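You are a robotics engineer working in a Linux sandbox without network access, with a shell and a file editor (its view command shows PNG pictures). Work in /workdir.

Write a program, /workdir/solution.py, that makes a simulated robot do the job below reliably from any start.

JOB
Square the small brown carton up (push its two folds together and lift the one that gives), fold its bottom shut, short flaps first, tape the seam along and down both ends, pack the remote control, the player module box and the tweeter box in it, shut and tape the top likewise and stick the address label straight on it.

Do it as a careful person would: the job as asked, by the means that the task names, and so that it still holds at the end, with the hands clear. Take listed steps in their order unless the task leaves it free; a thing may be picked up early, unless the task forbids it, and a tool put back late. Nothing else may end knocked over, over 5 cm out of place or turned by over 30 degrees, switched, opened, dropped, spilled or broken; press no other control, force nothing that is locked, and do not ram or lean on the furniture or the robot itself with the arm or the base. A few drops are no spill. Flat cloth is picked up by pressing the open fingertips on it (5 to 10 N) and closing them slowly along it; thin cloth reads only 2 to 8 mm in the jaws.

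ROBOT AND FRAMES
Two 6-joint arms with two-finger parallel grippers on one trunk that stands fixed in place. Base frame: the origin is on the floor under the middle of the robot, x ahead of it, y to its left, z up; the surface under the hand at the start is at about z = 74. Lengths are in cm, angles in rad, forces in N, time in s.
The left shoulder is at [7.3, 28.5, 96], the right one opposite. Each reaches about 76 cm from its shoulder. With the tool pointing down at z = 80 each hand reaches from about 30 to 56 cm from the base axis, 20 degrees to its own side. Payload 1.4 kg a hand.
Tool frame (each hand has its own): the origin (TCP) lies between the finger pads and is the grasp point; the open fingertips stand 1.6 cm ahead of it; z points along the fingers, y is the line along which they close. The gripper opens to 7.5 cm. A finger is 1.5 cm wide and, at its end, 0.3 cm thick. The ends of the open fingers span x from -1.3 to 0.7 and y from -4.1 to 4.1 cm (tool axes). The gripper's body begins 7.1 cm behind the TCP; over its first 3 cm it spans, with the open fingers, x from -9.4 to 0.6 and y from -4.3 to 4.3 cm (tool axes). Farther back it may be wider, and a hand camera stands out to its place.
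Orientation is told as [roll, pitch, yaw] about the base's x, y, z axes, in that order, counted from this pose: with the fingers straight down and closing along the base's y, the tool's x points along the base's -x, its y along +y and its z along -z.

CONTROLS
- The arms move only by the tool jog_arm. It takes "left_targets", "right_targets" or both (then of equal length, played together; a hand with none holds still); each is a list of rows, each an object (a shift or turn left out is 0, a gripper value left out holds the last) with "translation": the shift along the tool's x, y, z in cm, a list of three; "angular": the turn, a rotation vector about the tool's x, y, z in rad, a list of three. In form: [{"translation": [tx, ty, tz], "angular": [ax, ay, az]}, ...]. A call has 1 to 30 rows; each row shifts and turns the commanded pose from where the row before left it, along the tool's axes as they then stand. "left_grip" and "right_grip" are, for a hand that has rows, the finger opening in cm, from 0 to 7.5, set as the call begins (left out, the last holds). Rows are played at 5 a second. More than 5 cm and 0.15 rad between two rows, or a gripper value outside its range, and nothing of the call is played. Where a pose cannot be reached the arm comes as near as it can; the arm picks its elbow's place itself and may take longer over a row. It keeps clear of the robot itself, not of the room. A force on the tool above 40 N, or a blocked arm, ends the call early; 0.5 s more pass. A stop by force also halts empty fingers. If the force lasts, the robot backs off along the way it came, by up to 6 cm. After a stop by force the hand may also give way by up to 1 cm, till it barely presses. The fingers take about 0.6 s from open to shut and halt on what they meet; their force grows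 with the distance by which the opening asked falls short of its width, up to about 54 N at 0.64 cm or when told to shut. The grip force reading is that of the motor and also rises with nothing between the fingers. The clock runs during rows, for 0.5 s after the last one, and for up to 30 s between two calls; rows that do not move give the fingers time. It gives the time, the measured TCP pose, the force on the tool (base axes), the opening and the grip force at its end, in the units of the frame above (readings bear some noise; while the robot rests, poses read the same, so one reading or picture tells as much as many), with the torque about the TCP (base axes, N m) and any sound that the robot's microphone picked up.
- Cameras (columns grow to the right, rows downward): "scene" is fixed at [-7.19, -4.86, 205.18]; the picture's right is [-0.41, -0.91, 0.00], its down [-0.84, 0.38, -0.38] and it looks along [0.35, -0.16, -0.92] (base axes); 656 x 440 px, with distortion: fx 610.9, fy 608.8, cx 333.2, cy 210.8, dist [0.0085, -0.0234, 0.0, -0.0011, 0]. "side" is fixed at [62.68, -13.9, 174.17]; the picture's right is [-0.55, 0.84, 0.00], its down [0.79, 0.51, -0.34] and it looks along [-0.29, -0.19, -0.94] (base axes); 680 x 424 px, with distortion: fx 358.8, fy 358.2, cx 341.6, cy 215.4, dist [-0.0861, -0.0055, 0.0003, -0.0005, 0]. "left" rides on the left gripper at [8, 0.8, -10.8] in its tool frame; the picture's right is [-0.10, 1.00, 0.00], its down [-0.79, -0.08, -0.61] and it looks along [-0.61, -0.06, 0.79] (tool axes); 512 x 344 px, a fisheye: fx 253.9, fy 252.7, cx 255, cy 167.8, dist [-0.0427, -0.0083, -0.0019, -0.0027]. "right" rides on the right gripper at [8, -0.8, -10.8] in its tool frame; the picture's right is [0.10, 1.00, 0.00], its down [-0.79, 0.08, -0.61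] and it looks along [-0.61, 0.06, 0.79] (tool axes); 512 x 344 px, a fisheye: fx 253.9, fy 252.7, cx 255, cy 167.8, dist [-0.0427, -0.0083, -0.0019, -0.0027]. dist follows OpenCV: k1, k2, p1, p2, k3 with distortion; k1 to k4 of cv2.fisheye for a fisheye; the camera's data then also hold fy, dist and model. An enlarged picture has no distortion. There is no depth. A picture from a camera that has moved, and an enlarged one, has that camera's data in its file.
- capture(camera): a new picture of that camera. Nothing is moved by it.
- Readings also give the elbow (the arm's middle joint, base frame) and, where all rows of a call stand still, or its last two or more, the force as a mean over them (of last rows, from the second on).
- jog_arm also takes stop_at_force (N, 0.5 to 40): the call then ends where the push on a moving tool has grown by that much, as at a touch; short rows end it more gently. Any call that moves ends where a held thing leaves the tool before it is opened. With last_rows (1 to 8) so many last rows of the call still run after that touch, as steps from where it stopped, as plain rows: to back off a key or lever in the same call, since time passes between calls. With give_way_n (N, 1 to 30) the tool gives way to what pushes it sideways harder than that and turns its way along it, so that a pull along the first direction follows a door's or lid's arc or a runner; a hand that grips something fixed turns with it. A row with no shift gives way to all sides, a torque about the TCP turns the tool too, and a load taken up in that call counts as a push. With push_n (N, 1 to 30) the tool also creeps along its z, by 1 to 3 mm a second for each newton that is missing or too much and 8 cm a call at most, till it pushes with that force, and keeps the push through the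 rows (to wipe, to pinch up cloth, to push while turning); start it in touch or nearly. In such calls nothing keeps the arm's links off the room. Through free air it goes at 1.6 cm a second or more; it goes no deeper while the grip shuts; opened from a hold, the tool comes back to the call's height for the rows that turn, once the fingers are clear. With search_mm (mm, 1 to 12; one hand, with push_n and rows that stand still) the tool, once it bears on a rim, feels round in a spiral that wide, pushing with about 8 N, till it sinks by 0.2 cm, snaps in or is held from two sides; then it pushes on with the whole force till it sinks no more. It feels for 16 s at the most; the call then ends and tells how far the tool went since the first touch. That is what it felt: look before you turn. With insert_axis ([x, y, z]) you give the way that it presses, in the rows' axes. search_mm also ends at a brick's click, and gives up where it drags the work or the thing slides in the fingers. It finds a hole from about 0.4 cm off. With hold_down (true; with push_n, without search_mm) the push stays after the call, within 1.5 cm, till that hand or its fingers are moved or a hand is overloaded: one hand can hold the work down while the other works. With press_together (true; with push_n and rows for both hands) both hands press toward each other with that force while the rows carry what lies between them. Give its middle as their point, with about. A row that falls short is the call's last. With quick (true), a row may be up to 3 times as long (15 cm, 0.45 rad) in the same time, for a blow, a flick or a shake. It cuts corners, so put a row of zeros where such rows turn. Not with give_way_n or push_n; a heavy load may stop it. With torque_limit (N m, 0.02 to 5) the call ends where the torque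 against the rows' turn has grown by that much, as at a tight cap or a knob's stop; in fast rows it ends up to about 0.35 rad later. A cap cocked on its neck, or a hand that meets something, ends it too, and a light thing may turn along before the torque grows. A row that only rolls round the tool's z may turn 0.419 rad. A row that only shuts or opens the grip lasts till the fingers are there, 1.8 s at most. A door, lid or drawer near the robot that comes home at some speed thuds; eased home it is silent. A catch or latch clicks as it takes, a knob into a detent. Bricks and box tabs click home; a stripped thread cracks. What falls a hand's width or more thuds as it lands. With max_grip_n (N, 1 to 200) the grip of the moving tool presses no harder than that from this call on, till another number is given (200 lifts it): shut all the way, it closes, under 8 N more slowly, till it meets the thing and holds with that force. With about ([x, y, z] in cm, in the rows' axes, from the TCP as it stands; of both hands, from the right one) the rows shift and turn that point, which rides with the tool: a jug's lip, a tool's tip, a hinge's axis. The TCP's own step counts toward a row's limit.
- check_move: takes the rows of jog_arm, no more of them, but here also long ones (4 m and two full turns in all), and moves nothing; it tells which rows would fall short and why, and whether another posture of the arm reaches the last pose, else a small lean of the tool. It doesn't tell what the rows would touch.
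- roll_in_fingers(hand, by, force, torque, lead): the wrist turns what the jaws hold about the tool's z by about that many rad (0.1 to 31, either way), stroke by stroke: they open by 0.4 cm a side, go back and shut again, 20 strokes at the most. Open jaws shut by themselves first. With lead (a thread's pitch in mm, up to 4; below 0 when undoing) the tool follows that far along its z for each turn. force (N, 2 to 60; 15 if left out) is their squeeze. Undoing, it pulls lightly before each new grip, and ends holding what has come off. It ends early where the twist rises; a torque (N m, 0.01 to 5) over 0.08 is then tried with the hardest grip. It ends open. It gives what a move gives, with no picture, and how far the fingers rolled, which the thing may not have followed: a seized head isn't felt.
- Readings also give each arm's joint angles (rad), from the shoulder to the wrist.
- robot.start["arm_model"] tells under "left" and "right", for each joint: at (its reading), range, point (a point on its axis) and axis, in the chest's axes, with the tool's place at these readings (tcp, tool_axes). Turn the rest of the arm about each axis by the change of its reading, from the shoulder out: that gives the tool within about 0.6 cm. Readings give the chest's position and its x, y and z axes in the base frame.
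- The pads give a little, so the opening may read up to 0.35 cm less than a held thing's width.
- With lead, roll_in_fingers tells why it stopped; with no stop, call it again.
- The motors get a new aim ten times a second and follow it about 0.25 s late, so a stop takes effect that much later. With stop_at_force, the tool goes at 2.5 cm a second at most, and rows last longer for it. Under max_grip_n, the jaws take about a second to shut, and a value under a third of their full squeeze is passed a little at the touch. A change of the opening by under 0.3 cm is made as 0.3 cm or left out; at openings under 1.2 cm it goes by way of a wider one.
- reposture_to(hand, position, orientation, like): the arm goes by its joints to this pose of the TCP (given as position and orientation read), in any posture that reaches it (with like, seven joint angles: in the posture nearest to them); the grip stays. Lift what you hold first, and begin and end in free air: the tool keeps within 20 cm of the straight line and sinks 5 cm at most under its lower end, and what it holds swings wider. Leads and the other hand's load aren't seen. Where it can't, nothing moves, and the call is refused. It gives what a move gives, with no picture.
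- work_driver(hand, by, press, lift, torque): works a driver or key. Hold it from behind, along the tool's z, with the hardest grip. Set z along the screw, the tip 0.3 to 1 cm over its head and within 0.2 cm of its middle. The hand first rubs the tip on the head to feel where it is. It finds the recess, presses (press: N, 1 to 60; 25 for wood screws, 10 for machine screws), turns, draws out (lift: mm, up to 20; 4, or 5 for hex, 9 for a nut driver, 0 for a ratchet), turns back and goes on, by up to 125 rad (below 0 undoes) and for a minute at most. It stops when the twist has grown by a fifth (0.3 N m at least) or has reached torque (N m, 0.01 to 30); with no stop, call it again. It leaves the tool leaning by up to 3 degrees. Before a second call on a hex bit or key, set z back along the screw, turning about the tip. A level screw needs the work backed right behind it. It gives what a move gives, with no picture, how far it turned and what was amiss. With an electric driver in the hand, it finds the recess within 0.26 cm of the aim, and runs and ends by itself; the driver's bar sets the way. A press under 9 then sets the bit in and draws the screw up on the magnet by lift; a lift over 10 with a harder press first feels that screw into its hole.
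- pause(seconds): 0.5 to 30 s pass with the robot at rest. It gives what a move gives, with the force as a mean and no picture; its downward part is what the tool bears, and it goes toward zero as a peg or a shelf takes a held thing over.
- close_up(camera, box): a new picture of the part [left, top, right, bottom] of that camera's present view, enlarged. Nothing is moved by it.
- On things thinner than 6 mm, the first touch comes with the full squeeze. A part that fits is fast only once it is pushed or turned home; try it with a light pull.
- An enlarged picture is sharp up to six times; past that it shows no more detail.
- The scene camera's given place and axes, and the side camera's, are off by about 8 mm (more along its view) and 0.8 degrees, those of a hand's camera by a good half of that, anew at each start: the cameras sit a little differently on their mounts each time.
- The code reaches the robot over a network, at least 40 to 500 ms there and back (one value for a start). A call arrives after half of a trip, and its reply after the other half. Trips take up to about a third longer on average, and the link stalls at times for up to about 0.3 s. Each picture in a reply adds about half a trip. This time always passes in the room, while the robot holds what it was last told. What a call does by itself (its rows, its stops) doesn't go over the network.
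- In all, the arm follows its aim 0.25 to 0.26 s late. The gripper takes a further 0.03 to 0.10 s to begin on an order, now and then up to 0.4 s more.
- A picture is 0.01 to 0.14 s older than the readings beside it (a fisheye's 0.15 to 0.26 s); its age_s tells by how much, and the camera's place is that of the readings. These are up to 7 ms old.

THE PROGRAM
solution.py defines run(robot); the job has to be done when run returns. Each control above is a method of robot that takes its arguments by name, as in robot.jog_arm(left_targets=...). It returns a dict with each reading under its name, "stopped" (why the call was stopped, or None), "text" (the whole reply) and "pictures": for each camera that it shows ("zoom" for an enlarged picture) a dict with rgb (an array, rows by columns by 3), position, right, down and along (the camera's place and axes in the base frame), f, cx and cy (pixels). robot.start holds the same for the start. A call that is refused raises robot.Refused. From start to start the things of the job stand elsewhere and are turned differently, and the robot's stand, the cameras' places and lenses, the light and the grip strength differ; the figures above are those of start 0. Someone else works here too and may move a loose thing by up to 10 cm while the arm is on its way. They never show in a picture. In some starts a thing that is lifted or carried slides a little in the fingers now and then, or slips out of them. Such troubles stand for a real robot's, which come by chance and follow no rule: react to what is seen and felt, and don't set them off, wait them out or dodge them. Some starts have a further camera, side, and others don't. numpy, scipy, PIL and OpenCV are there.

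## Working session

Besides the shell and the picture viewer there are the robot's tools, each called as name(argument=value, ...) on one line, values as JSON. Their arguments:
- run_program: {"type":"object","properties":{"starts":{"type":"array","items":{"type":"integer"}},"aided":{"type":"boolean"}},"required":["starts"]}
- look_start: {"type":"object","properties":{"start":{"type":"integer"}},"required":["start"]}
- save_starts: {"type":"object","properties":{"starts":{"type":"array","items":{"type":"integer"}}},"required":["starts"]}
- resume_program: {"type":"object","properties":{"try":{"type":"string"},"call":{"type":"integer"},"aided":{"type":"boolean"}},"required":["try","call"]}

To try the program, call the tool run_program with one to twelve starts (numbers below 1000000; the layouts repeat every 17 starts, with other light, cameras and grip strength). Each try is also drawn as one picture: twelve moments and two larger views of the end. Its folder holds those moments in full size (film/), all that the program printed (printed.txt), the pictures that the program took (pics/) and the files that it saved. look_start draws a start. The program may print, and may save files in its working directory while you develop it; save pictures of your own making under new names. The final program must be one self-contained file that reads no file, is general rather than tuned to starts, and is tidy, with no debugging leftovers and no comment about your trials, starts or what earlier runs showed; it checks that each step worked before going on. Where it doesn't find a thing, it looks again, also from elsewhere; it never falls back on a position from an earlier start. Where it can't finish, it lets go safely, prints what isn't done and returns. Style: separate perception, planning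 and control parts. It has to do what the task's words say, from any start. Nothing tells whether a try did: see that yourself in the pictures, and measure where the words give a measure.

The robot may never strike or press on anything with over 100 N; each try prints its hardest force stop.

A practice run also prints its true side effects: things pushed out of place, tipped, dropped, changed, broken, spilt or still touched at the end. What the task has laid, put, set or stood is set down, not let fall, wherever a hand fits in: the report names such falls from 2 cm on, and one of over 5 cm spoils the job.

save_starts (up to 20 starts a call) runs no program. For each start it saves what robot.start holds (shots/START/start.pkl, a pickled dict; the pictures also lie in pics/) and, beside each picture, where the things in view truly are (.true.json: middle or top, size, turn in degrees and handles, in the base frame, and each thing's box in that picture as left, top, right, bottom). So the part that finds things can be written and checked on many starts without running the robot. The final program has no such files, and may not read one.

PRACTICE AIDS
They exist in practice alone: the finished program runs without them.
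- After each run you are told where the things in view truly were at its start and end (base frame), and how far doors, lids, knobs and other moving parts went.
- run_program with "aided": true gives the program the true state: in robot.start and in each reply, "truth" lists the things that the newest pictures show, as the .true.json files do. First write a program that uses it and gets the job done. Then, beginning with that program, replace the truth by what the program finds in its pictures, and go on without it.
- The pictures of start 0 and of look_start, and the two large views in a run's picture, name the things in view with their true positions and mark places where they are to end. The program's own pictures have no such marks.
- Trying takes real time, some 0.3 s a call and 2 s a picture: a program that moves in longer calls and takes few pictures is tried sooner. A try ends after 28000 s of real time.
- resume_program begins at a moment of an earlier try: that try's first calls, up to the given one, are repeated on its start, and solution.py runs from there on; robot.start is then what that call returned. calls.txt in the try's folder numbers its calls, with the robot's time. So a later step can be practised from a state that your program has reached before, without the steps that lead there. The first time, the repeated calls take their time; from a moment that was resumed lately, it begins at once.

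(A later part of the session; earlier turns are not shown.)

```bash
cd /workdir && cat src/d3_places.py src/e_control.py
```

```text
# =============================================================================
# Planning: where on the table to work
# =============================================================================

SHUT = (QUARTER,) * 4
OPEN = (0.,) * 4
ENOUGH = 2.2
LAID_DOWN = shift(y=3)
# The strokes that turn the carton end for end: the angle reached, and the walls that are pinched.
HALF_TURN = (.87, 0), (2.27, -1), (np.pi, -2)


def best_place(calibration, candidates, likings, plans, obstacles, enough=ENOUGH):
    """The candidate with the best sum of its liking and of the least room that the plans for it leave.

    Where a plan is a list, the best of these ways counts.
    """
    best = -np.inf, None, None
    for number in np.argsort(-likings)[:400]:
        room, untried = enough, plans(candidates[number])
        while worth(room) + likings[number] > best[0] + .15 and (plan := next(untried, None)):
            room = min(room, max(choose(calibration, ways, obstacles)[1] for ways in (plan if isinstance(plan, list) else [plan])))
        if worth(room) + likings[number] > best[0] + .15:
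            best = worth(room) + likings[number], candidates[number], room
    if best[1] is None or best[2] < -1.5:
        raise Trouble('there is no place with enough room')
    return best[1]


def work_zone(spot):
    """The part of the table that the carton and the hands need at the work spot."""
    return standing(spot @ shift(y=1), vec(33, 29, 20))


def squaring_zone(carton, goal):
    zone = standing(goal, vec(44, 10, 20))
    for foot in blend(carton.foot, goal, [.33, .67, 1]):
        zone += standing(foot, vec(35, 24.5, 20))
    return zone


def in_the_way(world, zone):
    return [name for name in GOODS if name in world.places and zone.gap(bulk(name, world.places[name]).rim_points()).min() < .1]


def work_spot(calibration, world):
    """Where both hands can turn, shut and tape the carton."""
    def plans(spot):
        upended = Carton(*planar(spot), upright=True, flaps=SHUT + OPEN)
        for name in BERTHS:
            yield [stowing(replace(upended, flaps=OPEN + SHUT), hand, name) for hand in HANDS]
        yield tipping(upended, spot @ LAID_DOWN)
        yield [raising(upended.rolled().placed(spot @ LAID_DOWN), spot, hand) for hand in HANDS]
        for shut in (replace(upended, flaps=SHUT + SHUT), upended):
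            yield taping(shut)
            yield creasing(shut.folded({NEAR: 0}))
            yield tucking(shut.folded(dict(enumerate(OPEN))))
            yield closing_far(shut.folded({FAR: 0}))
            yield sliding(shut, spot @ turn(Z, .8), 0)
            yield holding(shut.folded({NEAR: 0, FAR: 0}))
            yield pressing(shut.folded({NEAR: .5}))
        yield truing(replace(upended, flaps=OPEN + OPEN), spot)

    x, y, yaw = grid(span(28, 44, 2), span(-24, 0, 2), np.radians(span(-105, -80, 5)))
    spots, obstacles = on_table(x, y, yaw), world.obstacles('carton', *GOODS)
    rims = apply(spots[:, None], ring(12.5, 13, vec()) + Z)
    inset = world.inset(rims).min(1)
    fits = (inset > 0) & (obstacles.gap(rims).min(1) > 1)
    likings = .2 * np.minimum(inset, 5) - .04 * abs(x - 39) - .02 * abs(y + 12) - 2 * abs(yaw + 1.62)
    likings = likings[fits] - [.3 * len(in_the_way(world, work_zone(spot))) for spot in spots[fits]]
    return best_place(calibration, spots[fits], likings, plans, obstacles)


def squaring_spot(calibration, world, spot):
    """Where the flat carton is to lie so that both its folds are in reach, and the work spot is near."""
    carton = world.carton

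    def plans(goal):
        yield squeezing(carton.placed(goal))
        yield [raising(replace(carton, shear=QUARTER).placed(goal @ shift(-WIDTH / 2)), spot, hand) for hand in HANDS]
        yield bending(replace(carton, shear=.6).placed(goal @ shift(-1.2)))

    along, across, yaw = grid(span(-8, 14, 2), span(-6, 8, 2), np.radians(span(-40, 10, 10)))
    goals, obstacles = spot @ turn(Z, yaw) @ shift(along, across), world.obstacles('carton', *GOODS)
    rims = np.array([passing(carton.boxes().rim_points(), carton.foot, blend(carton.foot, goal, [1, .67, .33])) for goal in goals])
    fits = (world.inset(rims).min(1) > -3) & (obstacles.gap(rims).min(1) > 1)
    likings = -.04 * np.hypot(along - 7, across) - 1.2 * abs(yaw)
    likings = likings[fits] - [.3 * len(in_the_way(world, squaring_zone(carton, goal) + work_zone(spot))) for goal in goals[fits]]
    return best_place(calibration, goals[fits], likings, plans, obstacles)


def siding(calibration, world, name, zone, taker):
    """A hand that can move a thing out of a zone, and a place for it; with a taker, one for that hand to grasp it at."""
    place, size, obstacles = world.places[name], GOODS[name][0], world.obstacles(name)
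    rooms = {hand: choose(calibration, carrying(hand, name, place, place), obstacles)[1] for hand in HANDS}
    hands = [hand for hand in HANDS if rooms[hand] >= min(max(rooms.values()), 1)]

    def plans(choice):
        if taker:
            yield grasping(choice[1], taker, name)
        yield carrying(choice[0], name, place, choice[1])

    step = 2 if taker else 3
    goals = on_table(*grid(span(21, 69, step), span(-54, 42, step), span(0, 2.6, .52)))
    rims = apply(goals[:, None], patch(*size[:2])[::5] + Z)
    room = np.minimum(np.minimum((obstacles + TRUNK).gap(rims), world.inset(rims) + .5), zone.gap(rims) + 1.5).min(1)
    if taker:
        room[calibration.arm(taker).solve(goals[:, None] @ packing_grip(name, symmetries(name)))[1].max(1) < .5] = 0
    goals, room = goals[room > 2], room[room > 2]
    likings = np.concatenate([.5 * np.minimum(room, 5) - .01 * distance(place, goals)[0]
                              - .1 * abs(norm((origin(goals) - SHOULDER[hand])[:, :2]) - 40) for hand in hands])
    return best_place(calibration, list(product(hands, goals)), likings, plans, obstacles, min(max(rooms.values()), ENOUGH))


def gun_stand(calibration, world, zone):
    """Where the gun can lie, near its place, so that the hand can take it the way that taping needs."""
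    place = world.places[GUN]

    def plans(goal):
        yield taking_gun(goal)
        yield shifting_gun(place, goal)

    x, y, yaw = grid(span(-8, 16, 4), span(-16, 4, 4), span(-2, 2, .25))
    goals = shift(x, y) @ place @ at(HUB) @ turn(Z, yaw) @ at(-HUB)
    rims, obstacles = passing(bulk(GUN, place).rim_points(), place, [goals]), world.obstacles(GUN)
    fits = np.minimum((obstacles + zone + TRUNK).gap(rims), world.inset(rims)).min(1) > 1
    likings = -.04 * np.hypot(x, y) - .4 * abs(yaw) - .5 * (np.hypot(x, y) + abs(yaw) > 0)
    return best_place(calibration, goals[fits], likings[fits], plans, obstacles)


def label_hold(calibration, world):
    """Which hand is to take the label and how, and the half of the lid for it."""
    def plans(choice):
        yield peeling(world.places['label'], *choice[0])
        yield labelling(world.carton, *choice[0], choice[1])

    choices = list(product(product(HANDS, (-QUARTER, QUARTER), span(-.6, .6, .2)), (-1, 1)))
    likings = np.array([-3 * abs(skew) for (_, _, skew), _ in choices])
    return best_place(calibration, choices, likings, plans, world.obstacles('label'))


# =============================================================================
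# Control
# =============================================================================

ROW_SHIFT, ROW_TURN = 4.4, .132
# Friction keeps a joint this far behind its command.
JOINT_LAG = .004


@dataclass
class Load:
    """A thing in a hand: its foot in the tool's frame, and from that its balls and centre of weight."""
    name: str
    pose: np.ndarray
    width: float
    shape: np.ndarray
    weight: float = 0.
    balance: np.ndarray = field(default_factory=vec)

    @property
    def balls(self):
        return place_balls(self.pose, self.shape)


class Arms:
    """Moves the hands to true poses. The joints are springs, so a force is a command beyond the pose."""

    def __init__(self, robot, calibration):
        self.robot, self.calibration = robot, calibration
        self.readings = robot.start
        self.commands = {hand: read_pose(robot.start, hand) for hand in HANDS}
        self.aims = {hand: Aim(self.commands[hand]) for hand in HANDS}
        self.lags = {hand: np.zeros(6) for hand in HANDS}
        self.loads = {}

    def joints(self, hand):
        return read_joints(self.readings, hand)

    def bent(self, hand):
        """The joint angles with what the links give under their load."""
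        joints, wrench = self.joints(hand), self.aims[hand].wrench + self._weight(hand, self.aims[hand].pose)
        return joints - FLEX * deflection(hand, joints, wrench)

    def pose(self, hand):
        return self.calibration.arm(hand).pose(self.bent(hand))

    def miss(self, hand, point=TIP):
        """Where a point of the tool is, from where it is aimed."""
        return apply(self.pose(hand), point) - apply(self.aims[hand].pose, point)

    def opening(self, hand):
        return self.readings[hand + '_grip_width']

    def holds(self, hand):
        return hand in self.loads and abs(self.opening(hand) - self.loads[hand].width) < .8

    def load_balls(self, hand):
        return self.loads[hand].balls if hand in self.loads else None

    def balls(self, hand):
        return self.calibration.arm(hand).balls(self.joints(hand), self.opening(hand), self.load_balls(hand))

    def force(self, hand, point=TIP):
        """The force that a point of the tool exerts, judged by how far the joints trail their command."""
        read, pose = self.joints(hand), read_pose(self.readings, hand)
        trail = solve_joints(hand, self.commands[hand])[0] - self._resting_command(hand)
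        per_newton = deflection(hand, read, wrench_at(pose, point, np.eye(3)))
        weights = np.sqrt(JOINT_STIFFNESS)
        return np.linalg.lstsq((per_newton * weights).T, trail * weights, rcond=None)[0]

    def move(self, ways, pace=1., grips=None, **options):
        """Take each hand in straight lines through its aims (or bare poses), both hands in step."""
        count = max(len(way) for way in ways.values())
        corners = {}
        for hand, way in ways.items():
            aims = as_aims(way)
            corners[hand] = [self.aims[hand]] + aims + aims[-1:] * (count - len(aims))
        poses, wrenches = {hand: [] for hand in ways}, {hand: [] for hand in ways}
        for index in range(count):
            pieces = int(max(self._rows(aims[index].pose, aims[index + 1].pose) for aims in corners.values()) * 1.05) + 1
            shares = np.arange(1, pieces + 1) / pieces
            for hand, aims in corners.items():
                first, last = aims[index:index + 2]
                poses[hand].extend(blend(first.pose, last.pose, shares))
                wrenches[hand].extend(first.wrench + shares[:, None] * (last.wrench - first.wrench))
        self.aims.update({hand: aims[-1] for hand, aims in corners.items()})
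        self._play({hand: self._command_joints(hand, np.array(poses[hand]), np.array(wrenches[hand])) for hand in ways},
                   pace, grips, options)

    def push(self, ways, force):
        """Go through aims whose wrenches are those for one newton, with the force that it takes to keep up with them.

        The force is a first guess, and the last one is returned.
        """
        for aims in zip(*ways.values()):
            aims = dict(zip(ways, aims))
            for _ in range(4):
                self.move({hand: [Aim(aim.pose, force * aim.wrench)] for hand, aim in aims.items()}, .3)
                lag = -sum(self.miss(hand) @ aim.wrench[:3] for hand, aim in aims.items())
                give = sum(deflection(hand, self.joints(hand), aim.wrench) ** 2 @ JOINT_STIFFNESS for hand, aim in aims.items())
                force = np.clip(force + np.clip(.7 * lag / give, -2, 2), 1, 12)
                if lag < .4 * len(aims):
                    break
        return force

    def follow(self, routes, pace=1., grips=None):
        """Take the hands through free air by way of these joint angles."""
        poses = {hand: self.calibration.arm(hand).pose(joints) for hand, joints in routes.items()}
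        self.aims.update({hand: Aim(way[-1]) for hand, way in poses.items()})
        self._play({hand: self._command_joints(hand, way, np.zeros(6)) for hand, way in poses.items()}, pace, grips, {})
        self.trim(*routes)

    def grip(self, openings, force=200):
        """Set the jaws, and wait until they are there."""
        self.move({hand: [self.aims[hand]] * 3 for hand in openings}, grips=openings, max_grip_n=force)

    def shut(self, force, *hands):
        """Shut the jaws until they press, and return the least opening that is left."""
        self.grip(dict.fromkeys(hands, 0), force)
        for _ in range(3):
            if any(self.readings[hand + '_grip_force'] < 9 and self.opening(hand) > .12 for hand in hands):
                self.move({hand: [self.aims[hand]] * 2 for hand in hands})
        return min(map(self.opening, hands))

    def trim(self, *hands):
        """In free air a hand rests close to its command, which keeps the record of that from drifting."""
        for hand in hands:
            resting = tool_pose(hand, self._resting_command(hand))
            apart, turned = distance(self.commands[hand], resting)
            self.commands[hand] = blend(self.commands[hand], resting, .6 if apart < 1 and turned < .05 else 1.)

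    def _resting_command(self, hand):
        read = self.joints(hand)
        return read + self.lags[hand] + deflection(hand, read, self._weight(hand, self.aims[hand].pose))

    @staticmethod
    def _rows(first, last):
        apart, turned = distance(first, last)
        return np.maximum(apart / ROW_SHIFT, turned / ROW_TURN)

    def _weight(self, hand, pose):
        load = self.loads.get(hand)
        return np.zeros(6) if load is None else wrench_at(pose, apply(load.pose, load.balance), load.weight * Z)

    def _command_joints(self, hand, poses, wrenches):
        """Where a joint would pass its limit, the tool gives up its direction and keeps its tip in place."""
        arm, tips = self.calibration.arm(hand), apply(poses, TIP)
        for _ in range(6):
            joints = arm.solve(poses)[0]
            lead = (1 + FLEX) * deflection(hand, joints, wrenches + self._weight(hand, poses))
            commanded = np.clip(joints + lead, JOINT_LOW + [.02, .02, .3, .02, .02, .02], JOINT_HIGH - .02)
            if np.allclose(commanded, joints + lead):
                break
            poses = tip_at(tips, attitude(arm.pose(commanded - lead)))
        last = solve_joints(hand, self.commands[hand])[0] - self.lags[hand]
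        for joints, step in zip(commanded, np.diff(commanded, axis=0, prepend=[last])):
            self.lags[hand] = np.clip(self.lags[hand] + step, -JOINT_LAG, JOINT_LAG)
            joints += self.lags[hand]
        return commanded

    def _play(self, paths, pace, grips, options):
        """Cut ways through commanded joint angles into rows, and play them."""
        paths = {hand: np.vstack([solve_joints(hand, self.commands[hand])[0], path]) for hand, path in paths.items()}
        fine = [tool_pose(hand, np.linspace(path[:-1], path[1:], 9)) for hand, path in paths.items()]
        counts = np.max([8 * self._rows(poses[:-1], poses[1:]).max(0) for poses in fine], 0) // pace + 1
        poses = {hand: tool_pose(hand, np.concatenate([np.linspace(a, b, int(count) + 1)[1:]
                                                       for a, b, count in zip(path, path[1:], counts)]))
                 for hand, path in paths.items()}
        for start in range(0, int(counts.sum()), 30):
            self._jog({hand: np.concatenate([[self.commands[hand]], way[start:start + 30]]) for hand, way in poses.items()},
                      {hand + '_grip': float(np.clip(opening, 0, WIDE_OPEN)) for hand, opening in (grips or {}).items()} | options)

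    def _jog(self, ways, arguments):
        """Play one call through commanded poses, and keep track of where it leaves the commands."""
        for hand, way in ways.items():
            arguments[hand + '_targets'] = [{'translation': origin(row).tolist(), 'angular': rotation_vector(row).tolist()}
                                            for row in inverse(way[:-1]) @ way[1:]]
        try:
            self.readings = self.robot.jog_arm(**arguments)
        except self.robot.Refused as refusal:
            self._give_up(f'a move was refused ({refusal})')
        if self.readings['stopped']:
            self.commands = {hand: read_pose(self.readings, hand) for hand in HANDS}
            self._give_up(f'a move was stopped ({self.readings["stopped"]})')
        short = re.search(r'(left|right) hand out of reach.*?row (\d+)', self.readings['text'])
        self.commands.update({hand: way[int(short[2]) if short else -1] for hand, way in ways.items()})
        if short:
            way, row = ways[short[1]], int(short[2])
            self.commands[short[1]] = blend(way[row - 1], way[row], .5)
            if row < len(way) - 1:
                self._give_up('a hand does not reach its aim')

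    def _give_up(self, reason):
        self.aims = {hand: Aim(self.pose(hand)) for hand in HANDS}
        raise Trouble(reason)
```

```bash
cd /workdir && cat src/g2_things.py src/g4_tape.py src/g5_pack.py; cat dev/harness.py
```

```text
# =============================================================================
# The job: taking things and putting them down
# =============================================================================

GOODS_GRIP, GUN_GRIP, LABEL_GRIP = 12, 200, 15


def load_of(name, foot, opening):
    """A thing as a load in jaws so far open. A box that has tumbled may be held by other faces than usual."""
    if name == GUN:
        return Load(name, foot, HANDLE_WIDTH, place_balls(GUN_LYING, GUN_BALLS), GUN_WEIGHT, apply(GUN_LYING, GUN_BALANCE))
    length, _, height = size = GOODS[name][0]
    width = size[np.argmin(abs(size - opening))]
    return Load(name, foot, width, np.array([[x, 0, height / 2, 2.4] for x in (2 - length / 2, 0, length / 2 - 2)]), .8)


def pick_up(work, hand, name, plan, busy=False):
    """Take a thing by a plan, whose stages are returned. If it slides in the fingers, it is taken anew."""
    arms, places = work.arms, work.world.places
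    for _ in range(4):
        stages = work.approach(name, plan, busy=busy)
        expected, opening = places[name], arms.opening(hand)
        work.play(stages, lower=.5)
        work.glance(name)
        if distance(expected, places[name])[0] < 1.3 and arms.miss(hand)[2] < .8:
            held = inverse(arms.aims[hand].pose) @ expected
            arms.loads[hand] = load_of(name, held, arms.shut(GUN_GRIP if name == GUN else GOODS_GRIP, hand))
            if arms.holds(hand):
                work.world.held.add(name)
                work.play(stages, lift=.4)
                if not has_slid(work.regard(hand), held):
                    return stages
                put_down(work, hand, expected, busy)
                continue
            work.release(hand, places[name], opening)
        work.play(stages, ready=1)
        work.look(name, stay=busy)
    raise Trouble(f'the {name} cannot be picked up')


def has_slid(load, before):
    apart, turned = distance(inverse(before), inverse(load.pose))
    return max(apart, 8 * turned) > (1.3 if load.name == GUN else 2.4)


def put_down(work, hand, place, busy=False):
    work.go_to(laying(hand, work.regard(hand), place), {hand: 0}, busy)
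    stages = chosen(laying(hand, work.regard(hand), place), {hand: 0})
    work.play(stages, set_down=.4)
    work.release(hand, place, work.arms.opening(hand) + 2.4)
    work.play(stages, leave=.7)


def set_aside(work, name, zone=Boxes(), taker=None):
    hand, goal = siding(work.calibration, work.world, name, zone, taker)
    stages = pick_up(work, hand, name, lambda place: carrying(hand, name, place, goal))
    landing = stages['set_down'][hand][-1].pose @ work.arms.loads[hand].pose
    put_down(work, hand, goal @ turn(Z, np.pi * (distance(landing, goal)[1] > QUARTER)))


def let_go(work):
    """Draw the hands back from whatever they touch, and put back what they still hold. A label has to stay in the hand."""
    arms = work.arms
    for hand in HANDS:
        pose = arms.pose(hand)
        if hand in arms.loads and not arms.holds(hand):
            work.release(hand, on_table(*planar(pose @ arms.loads[hand].pose)), 2.5)
        arms.move({hand: [pose]}, .5)
        if hand not in arms.loads and .1 < arms.opening(hand) < 1:
            arms.grip({hand: 2.5})
    for hand in HANDS:
        work.play(work.plan(backing_off(hand, arms.pose(hand), arms.opening(hand))), leave=.5)
        arms.trim(hand)
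    for hand, load in list(arms.loads.items()):
        if load.name != 'label':
            put_down(work, hand, work.world.places[load.name])


# =============================================================================
# The job: shutting and taping
# =============================================================================

# How the upper flaps come to rest when they are let go, after each step of shutting them.
RESTING_FLAPS = OPEN, (0., 1.1, 0., 1.1), (.5, 1.47, 0., 1.47), (.85, 1.53, .85, 1.53), SHUT


def tuck(work):
    """Fold the short flaps in, and the near flap far enough over them to keep them down."""
    arms, world = work.arms, work.world
    short = work.approach('carton', tucking)
    work.play(short, lower=.4)
    arms.push(short['fold'], 4.5)
    work.play(short, ease=.4)
    arms.move({RIGHT: short['leave'][RIGHT]}, .6)
    world.carton = replace(world.carton, shear=QUARTER)
    work.check_flaps({LEFT_END: 1.8, RIGHT_END: 1.08})
    holder = work.plan(holding(world.carton))
    arms.move(holder['ready'], grips={RIGHT: WIDE_OPEN})
    work.play(holder, fold=.35)
    arms.move({LEFT: short['leave'][LEFT]}, .6)
    world.carton = world.carton.folded({LEFT_END: 1.6, RIGHT_END: 1.6})
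    near = work.approach('carton', creasing, busy=True)
    work.play(near, reach=.5)
    pinch_flaps(work, CREASE_GRIP, LEFT)
    work.play(near, start=.6)
    work.play(holder, leave=.6)
    work.play(near, finish=.6, back=.6)
    arms.grip({LEFT: 2.5})
    work.play(near, leave=.6)
    work.check_flaps({NEAR: .52, LEFT_END: 1.47, RIGHT_END: 1.47})


def shut(work):
    """Fold the long flaps flat. The left hand stays on them; the stages of its plan are returned."""
    arms, world, far = work.arms, work.world, None
    if world.carton.flaps[FAR] < NEARLY_SHUT:
        far = work.approach('carton', closing_far)
        work.play(far, touch=.4)
        arms.push(far['fold'], 5)
        arms.move({LEFT: far['leave'][LEFT]})
        world.carton = world.carton.folded({FAR: QUARTER})
    lid = work.approach('carton', pressing, busy=bool(far))
    work.play(lid, lower=.5)
    if world.carton.flaps[NEAR] < NEARLY_SHUT:
        arms.push(lid['fold'], 4.5)
    work.play(lid, press=.5)
    if far:
        arms.move({RIGHT: far['leave'][RIGHT]}, .7)
    work.check_flaps(dict(enumerate(SHUT)))
    return lid


def shift_gun(work, goal):
    """Slide the gun to a place, if it is not there yet."""
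    arms, places = work.arms, work.world.places
    for _ in range(4):
        apart, turned = distance(places[GUN], goal)
        if apart < 2 and turned < .15:
            return
        stages = work.approach(GUN, partial(shifting_gun, goal=goal))
        work.play(stages, lower=.4)
        arms.shut(30, RIGHT)
        arms.move({RIGHT: [raised(aim.pose, arms.miss(RIGHT)[2]) for aim in stages['slide'][RIGHT]]}, .4)
        arms.grip({RIGHT: 5})
        work.play(stages, leave=.7)
        places[GUN] = goal
        work.look(GUN)
    raise Trouble('the tape gun cannot be shifted')


def ready_gun(work):
    """See to it that the gun lies so that it can be taken for taping."""
    work.look(GUN)
    if work.room(taking_gun(work.world.places[GUN]), GUN) < .8:
        shift_gun(work, gun_stand(work.calibration, work.world, work_zone(work.spot)))


def lay_strip(work, lid):
    """Tape up the right end wall and along the seam past its middle. The left hand holds the lid until the tape does."""
    arms, world = work.arms, work.world
    pick_up(work, RIGHT, GUN, taking_gun, busy=True)
    work.approach('carton', partial(taping, held=arms.loads[RIGHT].pose), busy=True)
    strip = work.plan(taping(world.carton, work.regard(RIGHT).pose))
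    work.play(strip, ready=.5)
    arms.move({**strip['touch'], LEFT: lid['press'][LEFT] + lid['brace'][LEFT]}, .3)
    arms.move({**strip['climb'], LEFT: lid['brace'][LEFT] + lid['press'][LEFT]}, .25)
    before = world.carton.foot
    work.glance('carton')
    displace(strip, RIGHT, world.carton.foot @ inverse(before))
    arms.move({RIGHT: strip['climb'][RIGHT][-1:]}, .4)
    work.play(strip, press=.3)
    work.play(lid, leave=.6)
    work.play(strip, roll=.25, cut=.5)
    put_down(work, RIGHT, world.places[GUN])


def is_taped(work):
    world = work.world
    if min(world.carton.flaps[:4:2]) < NEARLY_SHUT:
        return False
    world.carton = world.carton.folded(dict(enumerate(SHUT)))
    pictures = work.peer(apply(world.carton.top, 7 * X), rotate(world.carton.foot, X + Z))
    work.sight('carton', pictures)
    return shows_tape(world.carton, pictures)


def seal(work):
    """Shut the upper mouth, from whatever state it is in, and tape the half of the seam that is on the right."""
    world = work.world
    for _ in range(4):
        work.foresee(world.carton, *(world.carton.folded(dict(enumerate(flaps))) for flaps in RESTING_FLAPS))
        world.carton = read_flaps(world, work.judge())
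        if is_taped(work):
            return
        if max(world.carton.flaps[:4]) < .3 and min(world.carton.flaps[4:]) < NEARLY_SHUT:
            true_up(work)
        else:
            centre(work)
        ready_gun(work)
        if world.carton.flaps[NEAR] < .3:
            tuck(work)
        lay_strip(work, shut(work))
    raise Trouble('the tape does not stick all along')


# =============================================================================
# The job: packing and labelling
# =============================================================================

def is_packed(work, name):
    pictures = work.peer(origin(work.world.carton.middle), Z)
    work.sight('carton', pictures)
    return shows_packed(work.world.carton, name, pictures)


def pack(work, name):
    arms, world = work.arms, work.world
    world.carton = read_flaps(world, work.judge())
    if not work.glance(name) and is_packed(work, name):
        del world.places[name]
        return
    centre(work)
    work.look(name)
    stows = {hand: work.room(stowing(world.carton, hand, name), 'carton') for hand in HANDS}
    grasps = {hand: work.room(grasping(world.places[name], hand, name), name) for hand in HANDS}
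    hand = max(HANDS, key=lambda hand: (min(stows[hand], .5), grasps[hand]))
    if grasps[hand] < .3:
        set_aside(work, name, taker=hand)
    pick_up(work, hand, name, partial(grasping, hand=hand, name=name))
    held = arms.loads[hand].pose
    stages = work.approach('carton', partial(stowing, hand=hand, name=name))
    if has_slid(work.regard(hand), held):
        raise Trouble(f'the {name} slides in the fingers')
    work.play(stages, lower=.35)
    if not arms.holds(hand) or arms.miss(hand)[2] > 3.5:
        raise Trouble(f'the {name} does not go into the carton')
    work.release(hand, world.carton.foot, arms.opening(hand) + .9)
    work.play(stages, leave=.5)
    if not is_packed(work, name):
        raise Trouble(f'the {name} does not show in the carton')
    del world.places[name]


def take_label(work, hand, roll, skew):
    stages = work.approach('label', partial(peeling, hand=hand, roll=roll, skew=skew))
    work.play(stages, reach=.4)
    work.arms.shut(LABEL_GRIP, hand)
    shape = np.array([[x, y, -.5, 1.8] for x in (-1.5, 1, 3.5) for y in (-1.5, 1.5)])
    work.arms.loads[hand] = Load('label', inverse(label_grip(0, roll, skew)), 0, shape)
    work.play(stages, peel=.3)


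def lay_label(work, hand, roll, skew, half):
    arms, world = work.arms, work.world
    stages = work.approach('carton', partial(labelling, hand=hand, roll=roll, skew=skew, half=half))
    seat = label_seat(world.carton, hand, half)
    expected = raised(seat, arms.pose(hand)[2, 3] - seat[2, 3])
    seen = fit_label(world, expected, .6, work.watch('carton'), work.calibration)
    if seen is not None:
        displace(stages, hand, expected @ inverse(seen))
    elif recognise(world, 'label', work.watch('label'), work.calibration):
        work.release(hand, world.places['label'], 3)
        raise Trouble('the label stays on its feeder')
    work.play(stages, ready=.5, lay=.3, press=.4)
    work.release(hand, world.places['label'], .8)
    work.play(stages, free=.4, leave=.7)


def stuck_label(work):
    """The label's pose on the lid, or None."""
    (hand, _, _), half = work.label_hold
    pictures = work.peer(origin(work.world.carton.top), Z)
    work.sight('carton', pictures)
    return fit_label(work.world, label_seat(work.world.carton, hand, half), 0, pictures, work.calibration)


def stick_label(work):
    world, stuck = work.world, None
    if work.label_hold and not work.arms.loads:
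        stuck = stuck_label(work)
    if stuck is None:
        if not work.arms.loads:
            centre(work)
            work.label_hold = label_hold(work.calibration, world)
            take_label(work, *work.label_hold[0])
        lay_label(work, *work.label_hold[0], work.label_hold[1])
        stuck = stuck_label(work)
    if stuck is None:
        raise Trouble('the label does not show on the lid')
    on_lid = inverse(world.carton.top) @ stuck
    dabs = work.approach('carton', *(partial(smoothing, label=on_lid, hand=hand) for hand in (RIGHT, LEFT)))
    for stage in dabs.values():
        work.arms.move(stage, .5)
"""dev wrapper: logging, truth, checkpoints"""
import sys,pickle,time,os,traceback,builtins; sys.dont_write_bytecode=True
import sol; from sol import *
np.set_printoptions(precision=1,suppress=True,linewidth=250)
D=np.radians; DEG=np.degrees
class G: sounds=''; tube_n=-99; n=0; truth={}; fresh={}; work=None; step=''; clock=0; keep=True; out=None; verbose=False
def log(*a):
    s=' '.join(f'{x:.2f}' if isinstance(x,(float,np.floating)) else str(x) for x in a)
    s=' '.join(s.replace('[ ','[').replace('[ ','[').replace(' ]',']').replace('. ',' ').replace('.]',']').split())
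    builtins.print(f'{G.n} {s}',file=G.out or open('log.txt','a'))
def walls():
    F=G.fresh
    if 'C right wall' in F and 'C left wall' in F: G.truth.update(F); G.tube_n=G.n
class Proxy:
    def __init__(s,robot): s.r=robot; s.start=robot.start; s.Refused=robot.Refused; s.note(robot.start)
    def __getstate__(s): return {'r':None}
    def note(s,r):
        G.clock=r.get('clock',G.clock)
        if r.get('truth'): G.fresh={t['name'].replace('small brown carton','C').strip():t for t in r.get('truth',[])}; G.truth.update({k:t for k,t in G.fresh.items() if k not in('C right wall','C left wall')}); walls()
    def call(s,name,k):
        G.n+=1; r=getattr(s.r,name)(**k); s.note(r)
        extra=[l.split('(the readings')[0].replace('the arm would meet','meets').replace('stopped in row','stop') for l in r.get('text','').splitlines() if l.strip() and not l.startswith(('clock','left_','right_','chest','left joints','right joints','truth','truly','head pan','stops so far'))]
        extra=[l for l in extra if 'stops so far' not in l]
        if len(extra)==1 and extra[0].startswith('heard') and set(extra[0][7:].split(', '))<={'rip','snap'}: G.sounds+=''.join(w[0] for w in extra[0][7:].split(', '))+'.'; extra=[]
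        if extra and name not in('capture','close_up'): log('TEXT',' / '.join(extra).replace(' hand out of reach, approached as far as the arm can','').replace('; the commanded pose is now the measured one','')[:130])
        if name=='jog_arm':
            a=G.work.arms; pickle.dump((G.n,G.step,dict(a.commands),dict(a.aims),{k:v for k,v in r.items() if k not in('pictures','text','truth')},list(a.loads),[h for h in HANDS if h+'_targets' in k]),open('hist.pkl','ab')); pickle.dump((G.n,G.fresh),open('truth.pkl','ab'))
        return r
    def jog_arm(s,**k): return s.call('jog_arm',k)
    def capture(s,**k): return s.call('capture',k)
    def close_up(s,**k): return s.call('close_up',k)
    def check_move(s,**k): return s.call('check_move',k)
_pic=Eyes._picture
def _picture(self,camera,data):
    p=_pic(self,camera,data); p.n=G.n
    if G.keep:
        d=dict(data); d['rgb']=cv2.imencode('.png',data['rgb'])[1]
        pickle.dump(dict(n=G.n,step=G.step,camera=camera,data=d,readings={k:v for k,v in self.arms.readings.items() if k not in('pictures','text','truth')},loads=dict(p.loads),bent=p.joints,truth=dict(G.truth),fresh=list(G.fresh)),open('obs.pkl','ab'))
    return p
Eyes._picture=_picture
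TN={'tape gun':('red tape gun',0,2),'label':('address label',90,1),'remote control':('remote control',90,1),'player module box':('player module box',0,1),'tweeter box':('tweeter box',0,.5)}
def angles():
    nm=lambda k:''.join('K' if w=='back' else w[0].upper() if i==0 else w[0] for i,w in enumerate(k.split()[1:3]))
    return ' '.join(f"{nm(k)}{t['now']:.0f}" for k,t in sorted(G.fresh.items()) if 'now' in t and k.startswith('C ') and abs(t['now'])>2.5 and abs(t['now']-90)>1.5 and 'back wall' not in k and 'left wall' not in k and not('wall' in k and abs(t['now']-91)<2))
def tube(T=None):
    T=T or G.truth; c=lambda k:np.array(T['C '+k]['centre'])
    u=unit(c('right wall')-c('left wall')); w=-unit(np.array(T['C right wall']['axis'])); n=unit(np.cross(u,w)); P=at((c('right wall')+c('left wall'))/2); P[:3,:3]=np.column_stack([np.cross(w,n),w,n]); return P
def safe(default):
    def deco(f):
        def g(*a,**k):
            try: return f(*a,**k)
            except Exception as e: log('DEVERR',f.__name__,repr(e)[:60]); return default
        return g
    return deco
@safe(np.zeros(3))
def off(world,name,place=None):
    P=world.place(name) if place is None else place
    if name=='carton' and G.n-G.tube_n<4: T=tube(); c,a,per=origin(T),heading(T),1
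    elif name in TN and TN[name][0] in G.truth: t=G.truth[TN[name][0]]; c,a,per=np.array(t['centre']),D(t['yaw']+TN[name][1]),TN[name][2]
    else: return np.zeros(3)
    return np.r_[(origin(P)-c)[:2],DEG(wrap(heading(P)-a,per*np.pi))]
_rec=sol.recognise; _fc=sol.find_carton
def _recognise(world,name,pictures,cal,anywhere=False):
    ok=_rec(world,name,pictures,cal,anywhere)
    if name!='carton':
        e=off(world,name) if ok else None
        if (not ok and anywhere) or (ok and (norm(e[:2])>.8 or abs(e[2])>5 or G.verbose or anywhere and G.step!='survey')): log('see',name[:5],'*'*anywhere,e)
    return ok
def _find_carton(world,states,pictures,cal,anywhere=False):
    c,e=_fc(world,states,pictures,cal,anywhere); o=off(world,'carton',c.foot)
    if G.keep: pickle.dump((G.n,G.step,[getattr(p,'n',0) for p in pictures],states[0],anywhere,world,cal,c,e.support,o),open('fits.pkl','ab'))
    if G.judging is not None: G.judging.append(round(float(e.support),2))
    elif e.support<.43 or norm(o[:2])>.7 or abs(o[2])>2.5 or G.verbose: log('fit','*'*anywhere,''.join(p.camera[:2] for p in pictures),e.support,o,f'sh{DEG(c.shear):.0f}',*([DEG(c.flaps[:4]).round()] if max(c.flaps[:4])>.1 else []))
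    return c,e
sol.recognise=_recognise; sol.find_carton=_find_carton
@safe(None)
def report(name,hands=HANDS):
    a=G.work.arms; R=attitude(G.work.world.carton.foot)
    if G.tube_n==G.n: T=tube(); s=[origin(T)-TABLE_Z*Z,f'y{DEG(heading(T)):.0f} r{DEG(np.arctan2(-T[2,1],T[2,2])):.0f}']
    else: s=[]
    log(name,*s,angles(),*[x for h in hands for x in (h[0],rotate(inverse(R),apply(a.pose(h),TIP)-apply(a.aims[h].pose,TIP)))])
class Stage(dict): pass
_chosen=sol.chosen; _move=Arms.move
def chosen_(ways,numbers):
    out={}
    for name,st in _chosen(ways,numbers).items():
        out[name]=st
        for aims in st.values():
            for a in aims: a.name=name
    return out
def displace_(stages,hand,motion):
    if norm(origin(motion@stages['ready'][hand][0].pose)-origin(stages['ready'][hand][0].pose))>.9: log('displace',origin(motion@stages['ready'][hand][0].pose)-origin(stages['ready'][hand][0].pose),DEG(heading(motion)))
    for name,ways in stages.items():
        ways[hand]=[replace(a,pose=motion@a.pose) for a in ways[hand]]
        for a in ways[hand]: a.name=name
sol.displace=displace_
def move_(self,ways,*a,**k):
    name=getattr(next(iter(ways.values()))[-1],'name','') if 'grips' not in k else 'grip'
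    n=max(map(len,ways.values()))
    if G.pushing: name='push%.1f'%norm(list(ways.values())[-1][-1].wrench[:3])
    if n>1 and G.step+'.'+name in G.split:
        for i in range(n-1): _move(self,{h:w[min(i,len(w)-1):][:1] for h,w in ways.items()},*a,**k); report(' .',ways)
        ways={h:w[-1:] for h,w in ways.items()}
    try: return _move(self,ways,*a,**k)
    finally:
        if name and (name in G.show or 'all' in G.show or G.step in G.show): report(name,ways)
        if getattr(G,'abort',0) and not getattr(G,'dry',0) and G.tube_n==G.n and G.step.startswith('seal') and name in('press','fold','roll','climb','ease','finish'):
            o=off(G.work.world,'carton')
            if norm(o[:2])>5 or abs(o[2])>20: raise RuntimeError('dev abort')
        if name and (name in G.snap or G.step+'.'+name in G.snap): G.work.watch('carton')
sol.chosen=chosen_; Arms.move=move_; G.show=G.snap=G.split=()
_push=Arms.push
def push_(self,ways,force):
    G.pushing=True
    try: return _push(self,ways,force)
    finally: G.pushing=False
Arms.push=push_; G.pushing=False
def mark(name):
    w=G.work; r=w.arms.readings; w.arms.readings={k:v for k,v in r.items() if k!='pictures'}
    pickle.dump((G.n,w,G.truth),open(f'state_{name}.pkl','wb')); log(f'== {name} t={G.clock:.0f} cpu={time.process_time():.0f}')
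def begin(robot,frm=None):
    p=Proxy(robot)
    if frm:
        G.n,w,t=pickle.load(open(f'/workdir/runs/{frm[0]}/state_{frm[1]}.pkl','rb')); G.truth={**t,**G.truth}; w.arms.robot=w.eyes.robot=p
        w.calibration.__dict__.setdefault('surveyed',w.calibration.errors); w.__dict__.setdefault('gun_home',w.world.places[GUN]); w.__dict__.setdefault('outcomes',[])
        if getattr(G,'dry',0): robot.T=dict(w.arms.commands); robot.r.update(w.arms.readings); robot.r.pop('truth',0); robot.r['text']=''
    else: w=Work(p)
    G.work=w; G.robot=p; return w
NAMES='survey room square up1 seal1 about1 seal2 up2 pack1 pack2 pack3 seal3 about2 seal4 gun label clear'.split()
def steps(a='survey',b='clear'): return [(n,f) for n,(_,f) in list(zip(NAMES,sol.STEPS))[NAMES.index(a):NAMES.index(b)+1]]
def where(e): return ' '.join(f'{f.name}:{f.lineno}' for f in [f for f in traceback.extract_tb(e.__traceback__) if 'harness' not in f.filename][-6:])
def go(robot,steps,frm=None):
    try:
        w=begin(robot,frm)
        for name,f in steps:
            G.step=name; mark(name)
            if name=='survey': f=sol.survey
            def g(w):
                try: f(w)
                except Trouble as e:
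                    log('TROUBLE',str(e)[:18 if 'stopped' in str(e) else 60],where(e).split(' play')[0]); G.troubles+=1
                    if G.troubles>G.patience: raise RuntimeError('dev patience')
                    raise
            if persist(w,g): raise RuntimeError('gave up')
            if not getattr(G,'dry',0) and name not in('survey','room','clear','gun') and (G.sounds or 'done' in G.show): report('done '+G.sounds,()); G.sounds=''
        mark('end')
    except Exception as e:
        log('FAIL',type(e).__name__,str(e)[:150],where(e))
        mark('fail')
G.troubles=0; G.patience=3
_fh=sol.fit_held
def _fit_held(name,held,p,cal):
    r=_fh(name,held,p,cal); d=r@inverse(held); t=G.fresh.get(TN[name][0])
    e=origin(G.work.arms.pose(p.camera)@r@(GUN_LYING if name==GUN else shift(z=GOODS[name][0][2]/2)))-t['centre'] if t else np.zeros(3)
    if G.keep: pickle.dump((G.n,name,held,cal,r),open('held.pkl','ab'))
    if 'held' in G.show or norm(origin(d))>.7 or norm(rotation_vector(d))>.07 or norm(e)>.9: log('held',name[:4],origin(d)[::2],DEG(rotation_vector(d))[1].round(),e)
    return r
sol.fit_held=_fit_held
_shut0=Arms.shut
def shut_(self,force,*o):
    r=_shut0(self,force,*o)
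    if 'width' in G.show: log('width',*[self.opening(h) for h in o],*[self.readings.get(h+'_grip_force') for h in o])
    return r
Arms.shut=shut_
G.judging=None; _judge=Work.judge
def judge_(self):
    G.judging=j=[]; k=len(self.outcomes) or 1
    try: return _judge(self)
    finally:
        G.judging=None; e=off(self.world,'carton')
        if j and (len(j)>1 or max(j)<.47 or norm(e[:2])>.7 or abs(e[2])>2.5 or 'judge' in G.show): log('judge',*j,e)
Work.judge=judge_
from data import true_carton
np.set_printoptions(precision=1,suppress=True,linewidth=250)
_rf=sol.read_flaps
def rf_(world,pictures):
    c=_rf(world,pictures)
    t=safe(c)(true_carton)(G.fresh,c.yaw) if G.n-G.tube_n<1 else c
    if 'flaps' in G.show or max(abs(np.minimum(c.flaps[:4],1.57)-np.minimum(t.flaps[:4],1.57)))>.25 or max(abs(np.subtract(c.flaps,world.carton.flaps)))>.25: log('flaps',DEG(c.flaps[:4]).round(),'true',DEG(t.flaps[:4]).round())
    return c
sol.read_flaps=rf_
def spy(name):
    f=getattr(sol,name)
    def g(*a):
        r=f(*a); pickle.dump((G.n,name,[x for x in a[:-1]],[p.n for p in a[-1]],[p.pose for p in a[-1]],G.work.calibration,r),open('checks.pkl','ab'))
        if name in G.show: log(name,r)
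        return r
    setattr(sol,name,g)
spy('shows_tape'); spy('shows_packed')
_bp=sol.best_place; _choose=sol.choose
def choose_(cal,ways,o,others=None):
    r=_choose(cal,ways,o,others); G.room=r[1]; return r
sol.choose=choose_; _goto=Work.go_to
def goto_(self,ways,numbers,busy=False):
    r=_choose(self.calibration,ways,self.world.obstacles(G.thing),self.arms.balls(OTHER[next(iter(ways))]) if busy else None)[1]
    if r<G.tight: log('tight',G.step,G.thing[:5],list(next(iter(ways.values())).stages)[-2],r)
    return _goto(self,ways,numbers,busy)
Work.go_to=goto_; G.tight=.4; _appr=Work.approach
def appr_(self,name,*a,**k): G.thing=name; return _appr(self,name,*a,**k)
Work.approach=appr_; _sid=sol.siding
def sid_(cal,w,name,*a):
    t=time.process_time(); h,g=_sid(cal,w,name,*a); log('siding',name[:4],h[0],origin(w.places[name])[:2].round(),origin(g)[:2].round(),'%.0fs'%(time.process_time()-t)); return h,g
sol.siding=sid_
def auto(robot,last='clear'):
    """from the start, or from the checkpoint that matches robot.start"""
    import glob,re
    t=robot.start.get('clock',0)
    if t<1: return go(robot,steps('survey',last))
    for f in sorted(glob.glob('/workdir/runs/*/log.txt'))[::-1][:150]:
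        for n,name,tt in re.findall(r'^(\d+) == (\w+) t=(\d+)',open(f).read(),re.M):
            if abs(t-int(tt))<2.5 and name in NAMES:
                run=f.split('/')[-2]; r=pickle.load(open(f'/workdir/runs/{run}/state_{name}.pkl','rb'))[1].arms.readings
                if all(norm(np.subtract(r[h+'_position'],robot.start[h+'_position']))<.5 for h in HANDS): return go(robot,steps(name,last),frm=(run,name))
    log('FAIL no checkpoint',t)
```

```bash
cd /workdir && cat dev/near.py; cat dev/hist.py; sed -n 1,60p dev/data.py; grep -h "robot's body" runs/*/log.txt | wc -l; ls runs/065_start12
```

```text
"""near.py run calls...: which obstacle is nearest to each arm part"""
import sys; sys.path.insert(0,'/workdir/dev')
from data import *
np.set_printoptions(precision=1,suppress=True)
run=sys.argv[1]; ns=list(map(int,sys.argv[2:]))
fits=[f for f in stream(f'/workdir/runs/{run}/fits.pkl')]
for n,step,cmd,aims,r,loads,hs in stream(f'/workdir/runs/{run}/hist.pkl'):
    if n not in ns: continue
    f=([f for f in fits if f[0]<=n] or fits[:1])[-1]; w,cal=f[5],f[6]
    things={'walls':w.walls(),'trunk':TRUNK,'table':TABLE,'carton':f[7].boxes(),**{k[:6]:bulk(k,p) for k,p in w.places.items() if k not in w.held}}
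    B={h:cal.arm(h).balls(read_joints(r,h),r[h+'_grip_width']) for h in HANDS}
    for h in hs:
        b=B[h]; o=[]
        for k,t in things.items():
            g=t.gap(b[:,:3])-b[:,3]
            if k=='trunk': g[UPPER_ARM]=99
            for part,sl in (('f',slice(0,16)),('h',slice(16,27)),('w',slice(27,28)),('c',slice(28,31)),('a',slice(31,None))):
                if g[sl].min()<3: o.append(f'{k}:{part}{g[sl].argmin()+sl.start} {g[sl].min():.1f}')
        g=ball_gaps(b,B[OTHER[h]])
        print(n,h[0],getattr(aims[h],'name',''),*o,f'other@{g.argmin()} {g.min():.1f}','q',read_joints(r,h))
"""hist.py run from to : poses of calls in the carton's frame"""
import sys; sys.path.insert(0,'/workdir/dev')
from data import *
np.set_printoptions(precision=1)
run,a,b=sys.argv[1],int(sys.argv[2]),int(sys.argv[3])
f=[x for x in glob.glob(f'/workdir/runs/{run}/state_*.pkl')]; w=pickle.load(open(max(f,key=os.path.getmtime),'rb'))[1]
for n,step,cmd,aims,r,loads,hs in stream(f'/workdir/runs/{run}/hist.pkl'):
    if a<=n<=b:
        for h in hs:
            A=w.calibration.arm(h); q=read_joints(r,h); P=A.pose(q); qc=solve_joints(h,cmd[h])[0]
            B=Arm(h,np.r_[np.zeros(6),-1,np.zeros(5)]).balls(qc,r[h+'_grip_width']); g=TRUNK.gap(B[:,:3])-B[:,3]; g[UPPER_ARM]=99; g2=ball_gaps(B[:HAND_BALLS],B[UPPER_ARM])
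            print(n,h[0],getattr(aims[h],'name',''),'tip',apply(P,TIP),'z',P[:3,2],'y',P[:3,1],'qc',qc,'w',r[h+'_grip_width'],'F',np.array(r[h+'_ft_force']),f'trunk {g.min():.1f}@{g.argmin()} arm {g2.min():.1f}')
import sys,pickle,json,glob,time,os; sys.path.insert(0,'/workdir/dev'); sys.dont_write_bytecode=True
from sol import *
np.set_printoptions(precision=2,suppress=True,linewidth=200)
D=np.radians
M=pickle.load(open('/workdir/tmp/M.pkl','rb'))
def tpose(t): return at(t['centre'])@turn(Z,D(t['yaw']))
def true_flat(n):
    t=M[n%17]['small brown carton inside']; p=apply(at(t['top'])@turn(Z,D(t['yaw'])),vec(7,4.2)); return Carton(p[0],p[1],D(t['yaw']),False,FLAT)
class FA:
    def __init__(s,r,loads=None,bent=None): s.readings=r; s.l=loads or {}; s.b=bent
    def bent(s,h): return s.b[h] if s.b else read_joints(s.readings,h)
    def opening(s,h): return s.readings[h+'_grip_width']
    def load_balls(s,h): return s.l.get(h)
def start_pics(n,cal=None):
    s=pickle.load(open(f'/workdir/shots/{n}/start.pkl','rb')); cal=cal or Calibration()
    return [Picture(c,d,FA(s),cal) for c,d in s['pictures'].items()]
def montage(ims,cols,w,out='/workdir/tmp/a.png'):
    h=int(w*ims[0].shape[0]/ims[0].shape[1]); ims=[cv2.resize(i if i.ndim==3 else cv2.merge([i]*3),(w,h),interpolation=cv2.INTER_AREA) for i in ims]; ims+=[ims[0]*0]*(-len(ims)%cols)
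    cv2.imwrite(out,np.vstack([np.hstack(ims[i:i+cols]) for i in range(0,len(ims),cols)])[...,::-1])
def u8(a,lo,hi): return np.uint8(np.clip((np.nan_to_num(a,nan=lo)-lo)/(hi-lo),0,1)*255)
def stream(f):
    with open(f,'rb') as g:
        while True:
            try: yield pickle.load(g)
            except EOFError: return
def load_obs(run,cal=None,keep=lambda o:True):
    cal=cal or Calibration(); out=[]
    for o in stream(f'/workdir/runs/{run}/obs.pkl'):
        if not keep(o): continue
        o['data']['rgb']=cv2.imdecode(o['data']['rgb'],1); p=Picture(o['camera'],o['data'],FA(o['readings'],o['loads'],o.get('bent')),cal); p.n=o['n']; p.truth=o['truth']; p.fresh=o['fresh']; p.step=o['step']; p.zoomed='dist' not in o['data'] and o['data']['f']>700; out.append(p)
    return out,cal
def draw(p,model,values,obst=Boxes(),k=2,crop=True):
    o=Outline(p,model,model.boxes(*values),obst); im=cv2.resize(p.rgb,None,fx=k,fy=k,interpolation=cv2.INTER_CUBIC)
    if len(o.pixels)<5: return im
    off,st=o.edges(7)
    for q,n,f,s,ou,w in zip(o.pixels,o.normals,off,st,o.outer,o.weights):
        sup=(s/w*np.exp(-f**2/8)).max(); cv2.circle(im,tuple(np.int32(((q+.5)*k-.5)*4)),5,(0,255,0 if ou else 255) if sup>.4 else (255,0,0 if ou else 255),-1,cv2.LINE_AA,2)
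    if crop:
        lo,hi=o.pixels.min(0)*k,o.pixels.max(0)*k; c=(lo+hi)/2; r=max((hi-lo)[0]/2/1.3,(hi-lo)[1]/2)+15
        im=cv2.getRectSubPix(im,(int(2.6*r),int(2*r)),tuple(map(float,c)))
    return im
FLATM=Model(lambda x,y,yaw:Carton(x,y,yaw,shear=FLAT).boxes(),'card')
def true_cal(ps,n,cal):
    T=true_flat(n); tv=np.array([T.x,T.y,T.yaw]); use=[p for p in ps if p.zoomed][-2:]+[p for p in ps if p.camera in HANDS][2:12]
    c0=Calibration()
    for h in HANDS: find_mount(c0,[p for p in ps if p.camera==h][:6])
    prior=e=Estimate.guess(c0,tv,[.05,.05,.005])
    for p in use:
        f=fit(FLATM,[p],e)
        if f.support>.4: e=f
    e=fit(FLATM,use,prior,start=e.mean); cal.errors=e.mean[:ERRORS]; cal.certainty=leading(e.certainty,ERRORS)
    for p in ps:
        if p not in use: p.place(cal)
    return e,use
def wire(im,p,boxes,k=1,col=(0,255,0)):
    for P,s in zip(boxes.poses,boxes.sizes):
        for a in range(3):
            for u,v in product((-.5,.5),repeat=2):
                q=np.zeros((30,3)); q[:,a]=np.linspace(-.5,.5,30); q[:,(a+1)%3]=u; q[:,(a+2)%3]=v; w=apply(P,q*s); w=w[unit(w-origin(p.pose))@p.pose[:3,2]>.35]
                if len(w)>1: cv2.polylines(im,[np.int32(p.project(w)*k)],False,col,1,cv2.LINE_AA)
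71
calls.txt
checks.pkl
film
film.png
fits.pkl
held.pkl
hist.pkl
log.txt
obs.pkl
pics
printed.txt
solution.py
state_about1.pkl
state_fail.pkl
state_room.pkl
state_seal1.pkl
state_seal2.pkl
state_square.pkl
state_survey.pkl
state_up1.pkl
state_up2.pkl
truth.pkl
```

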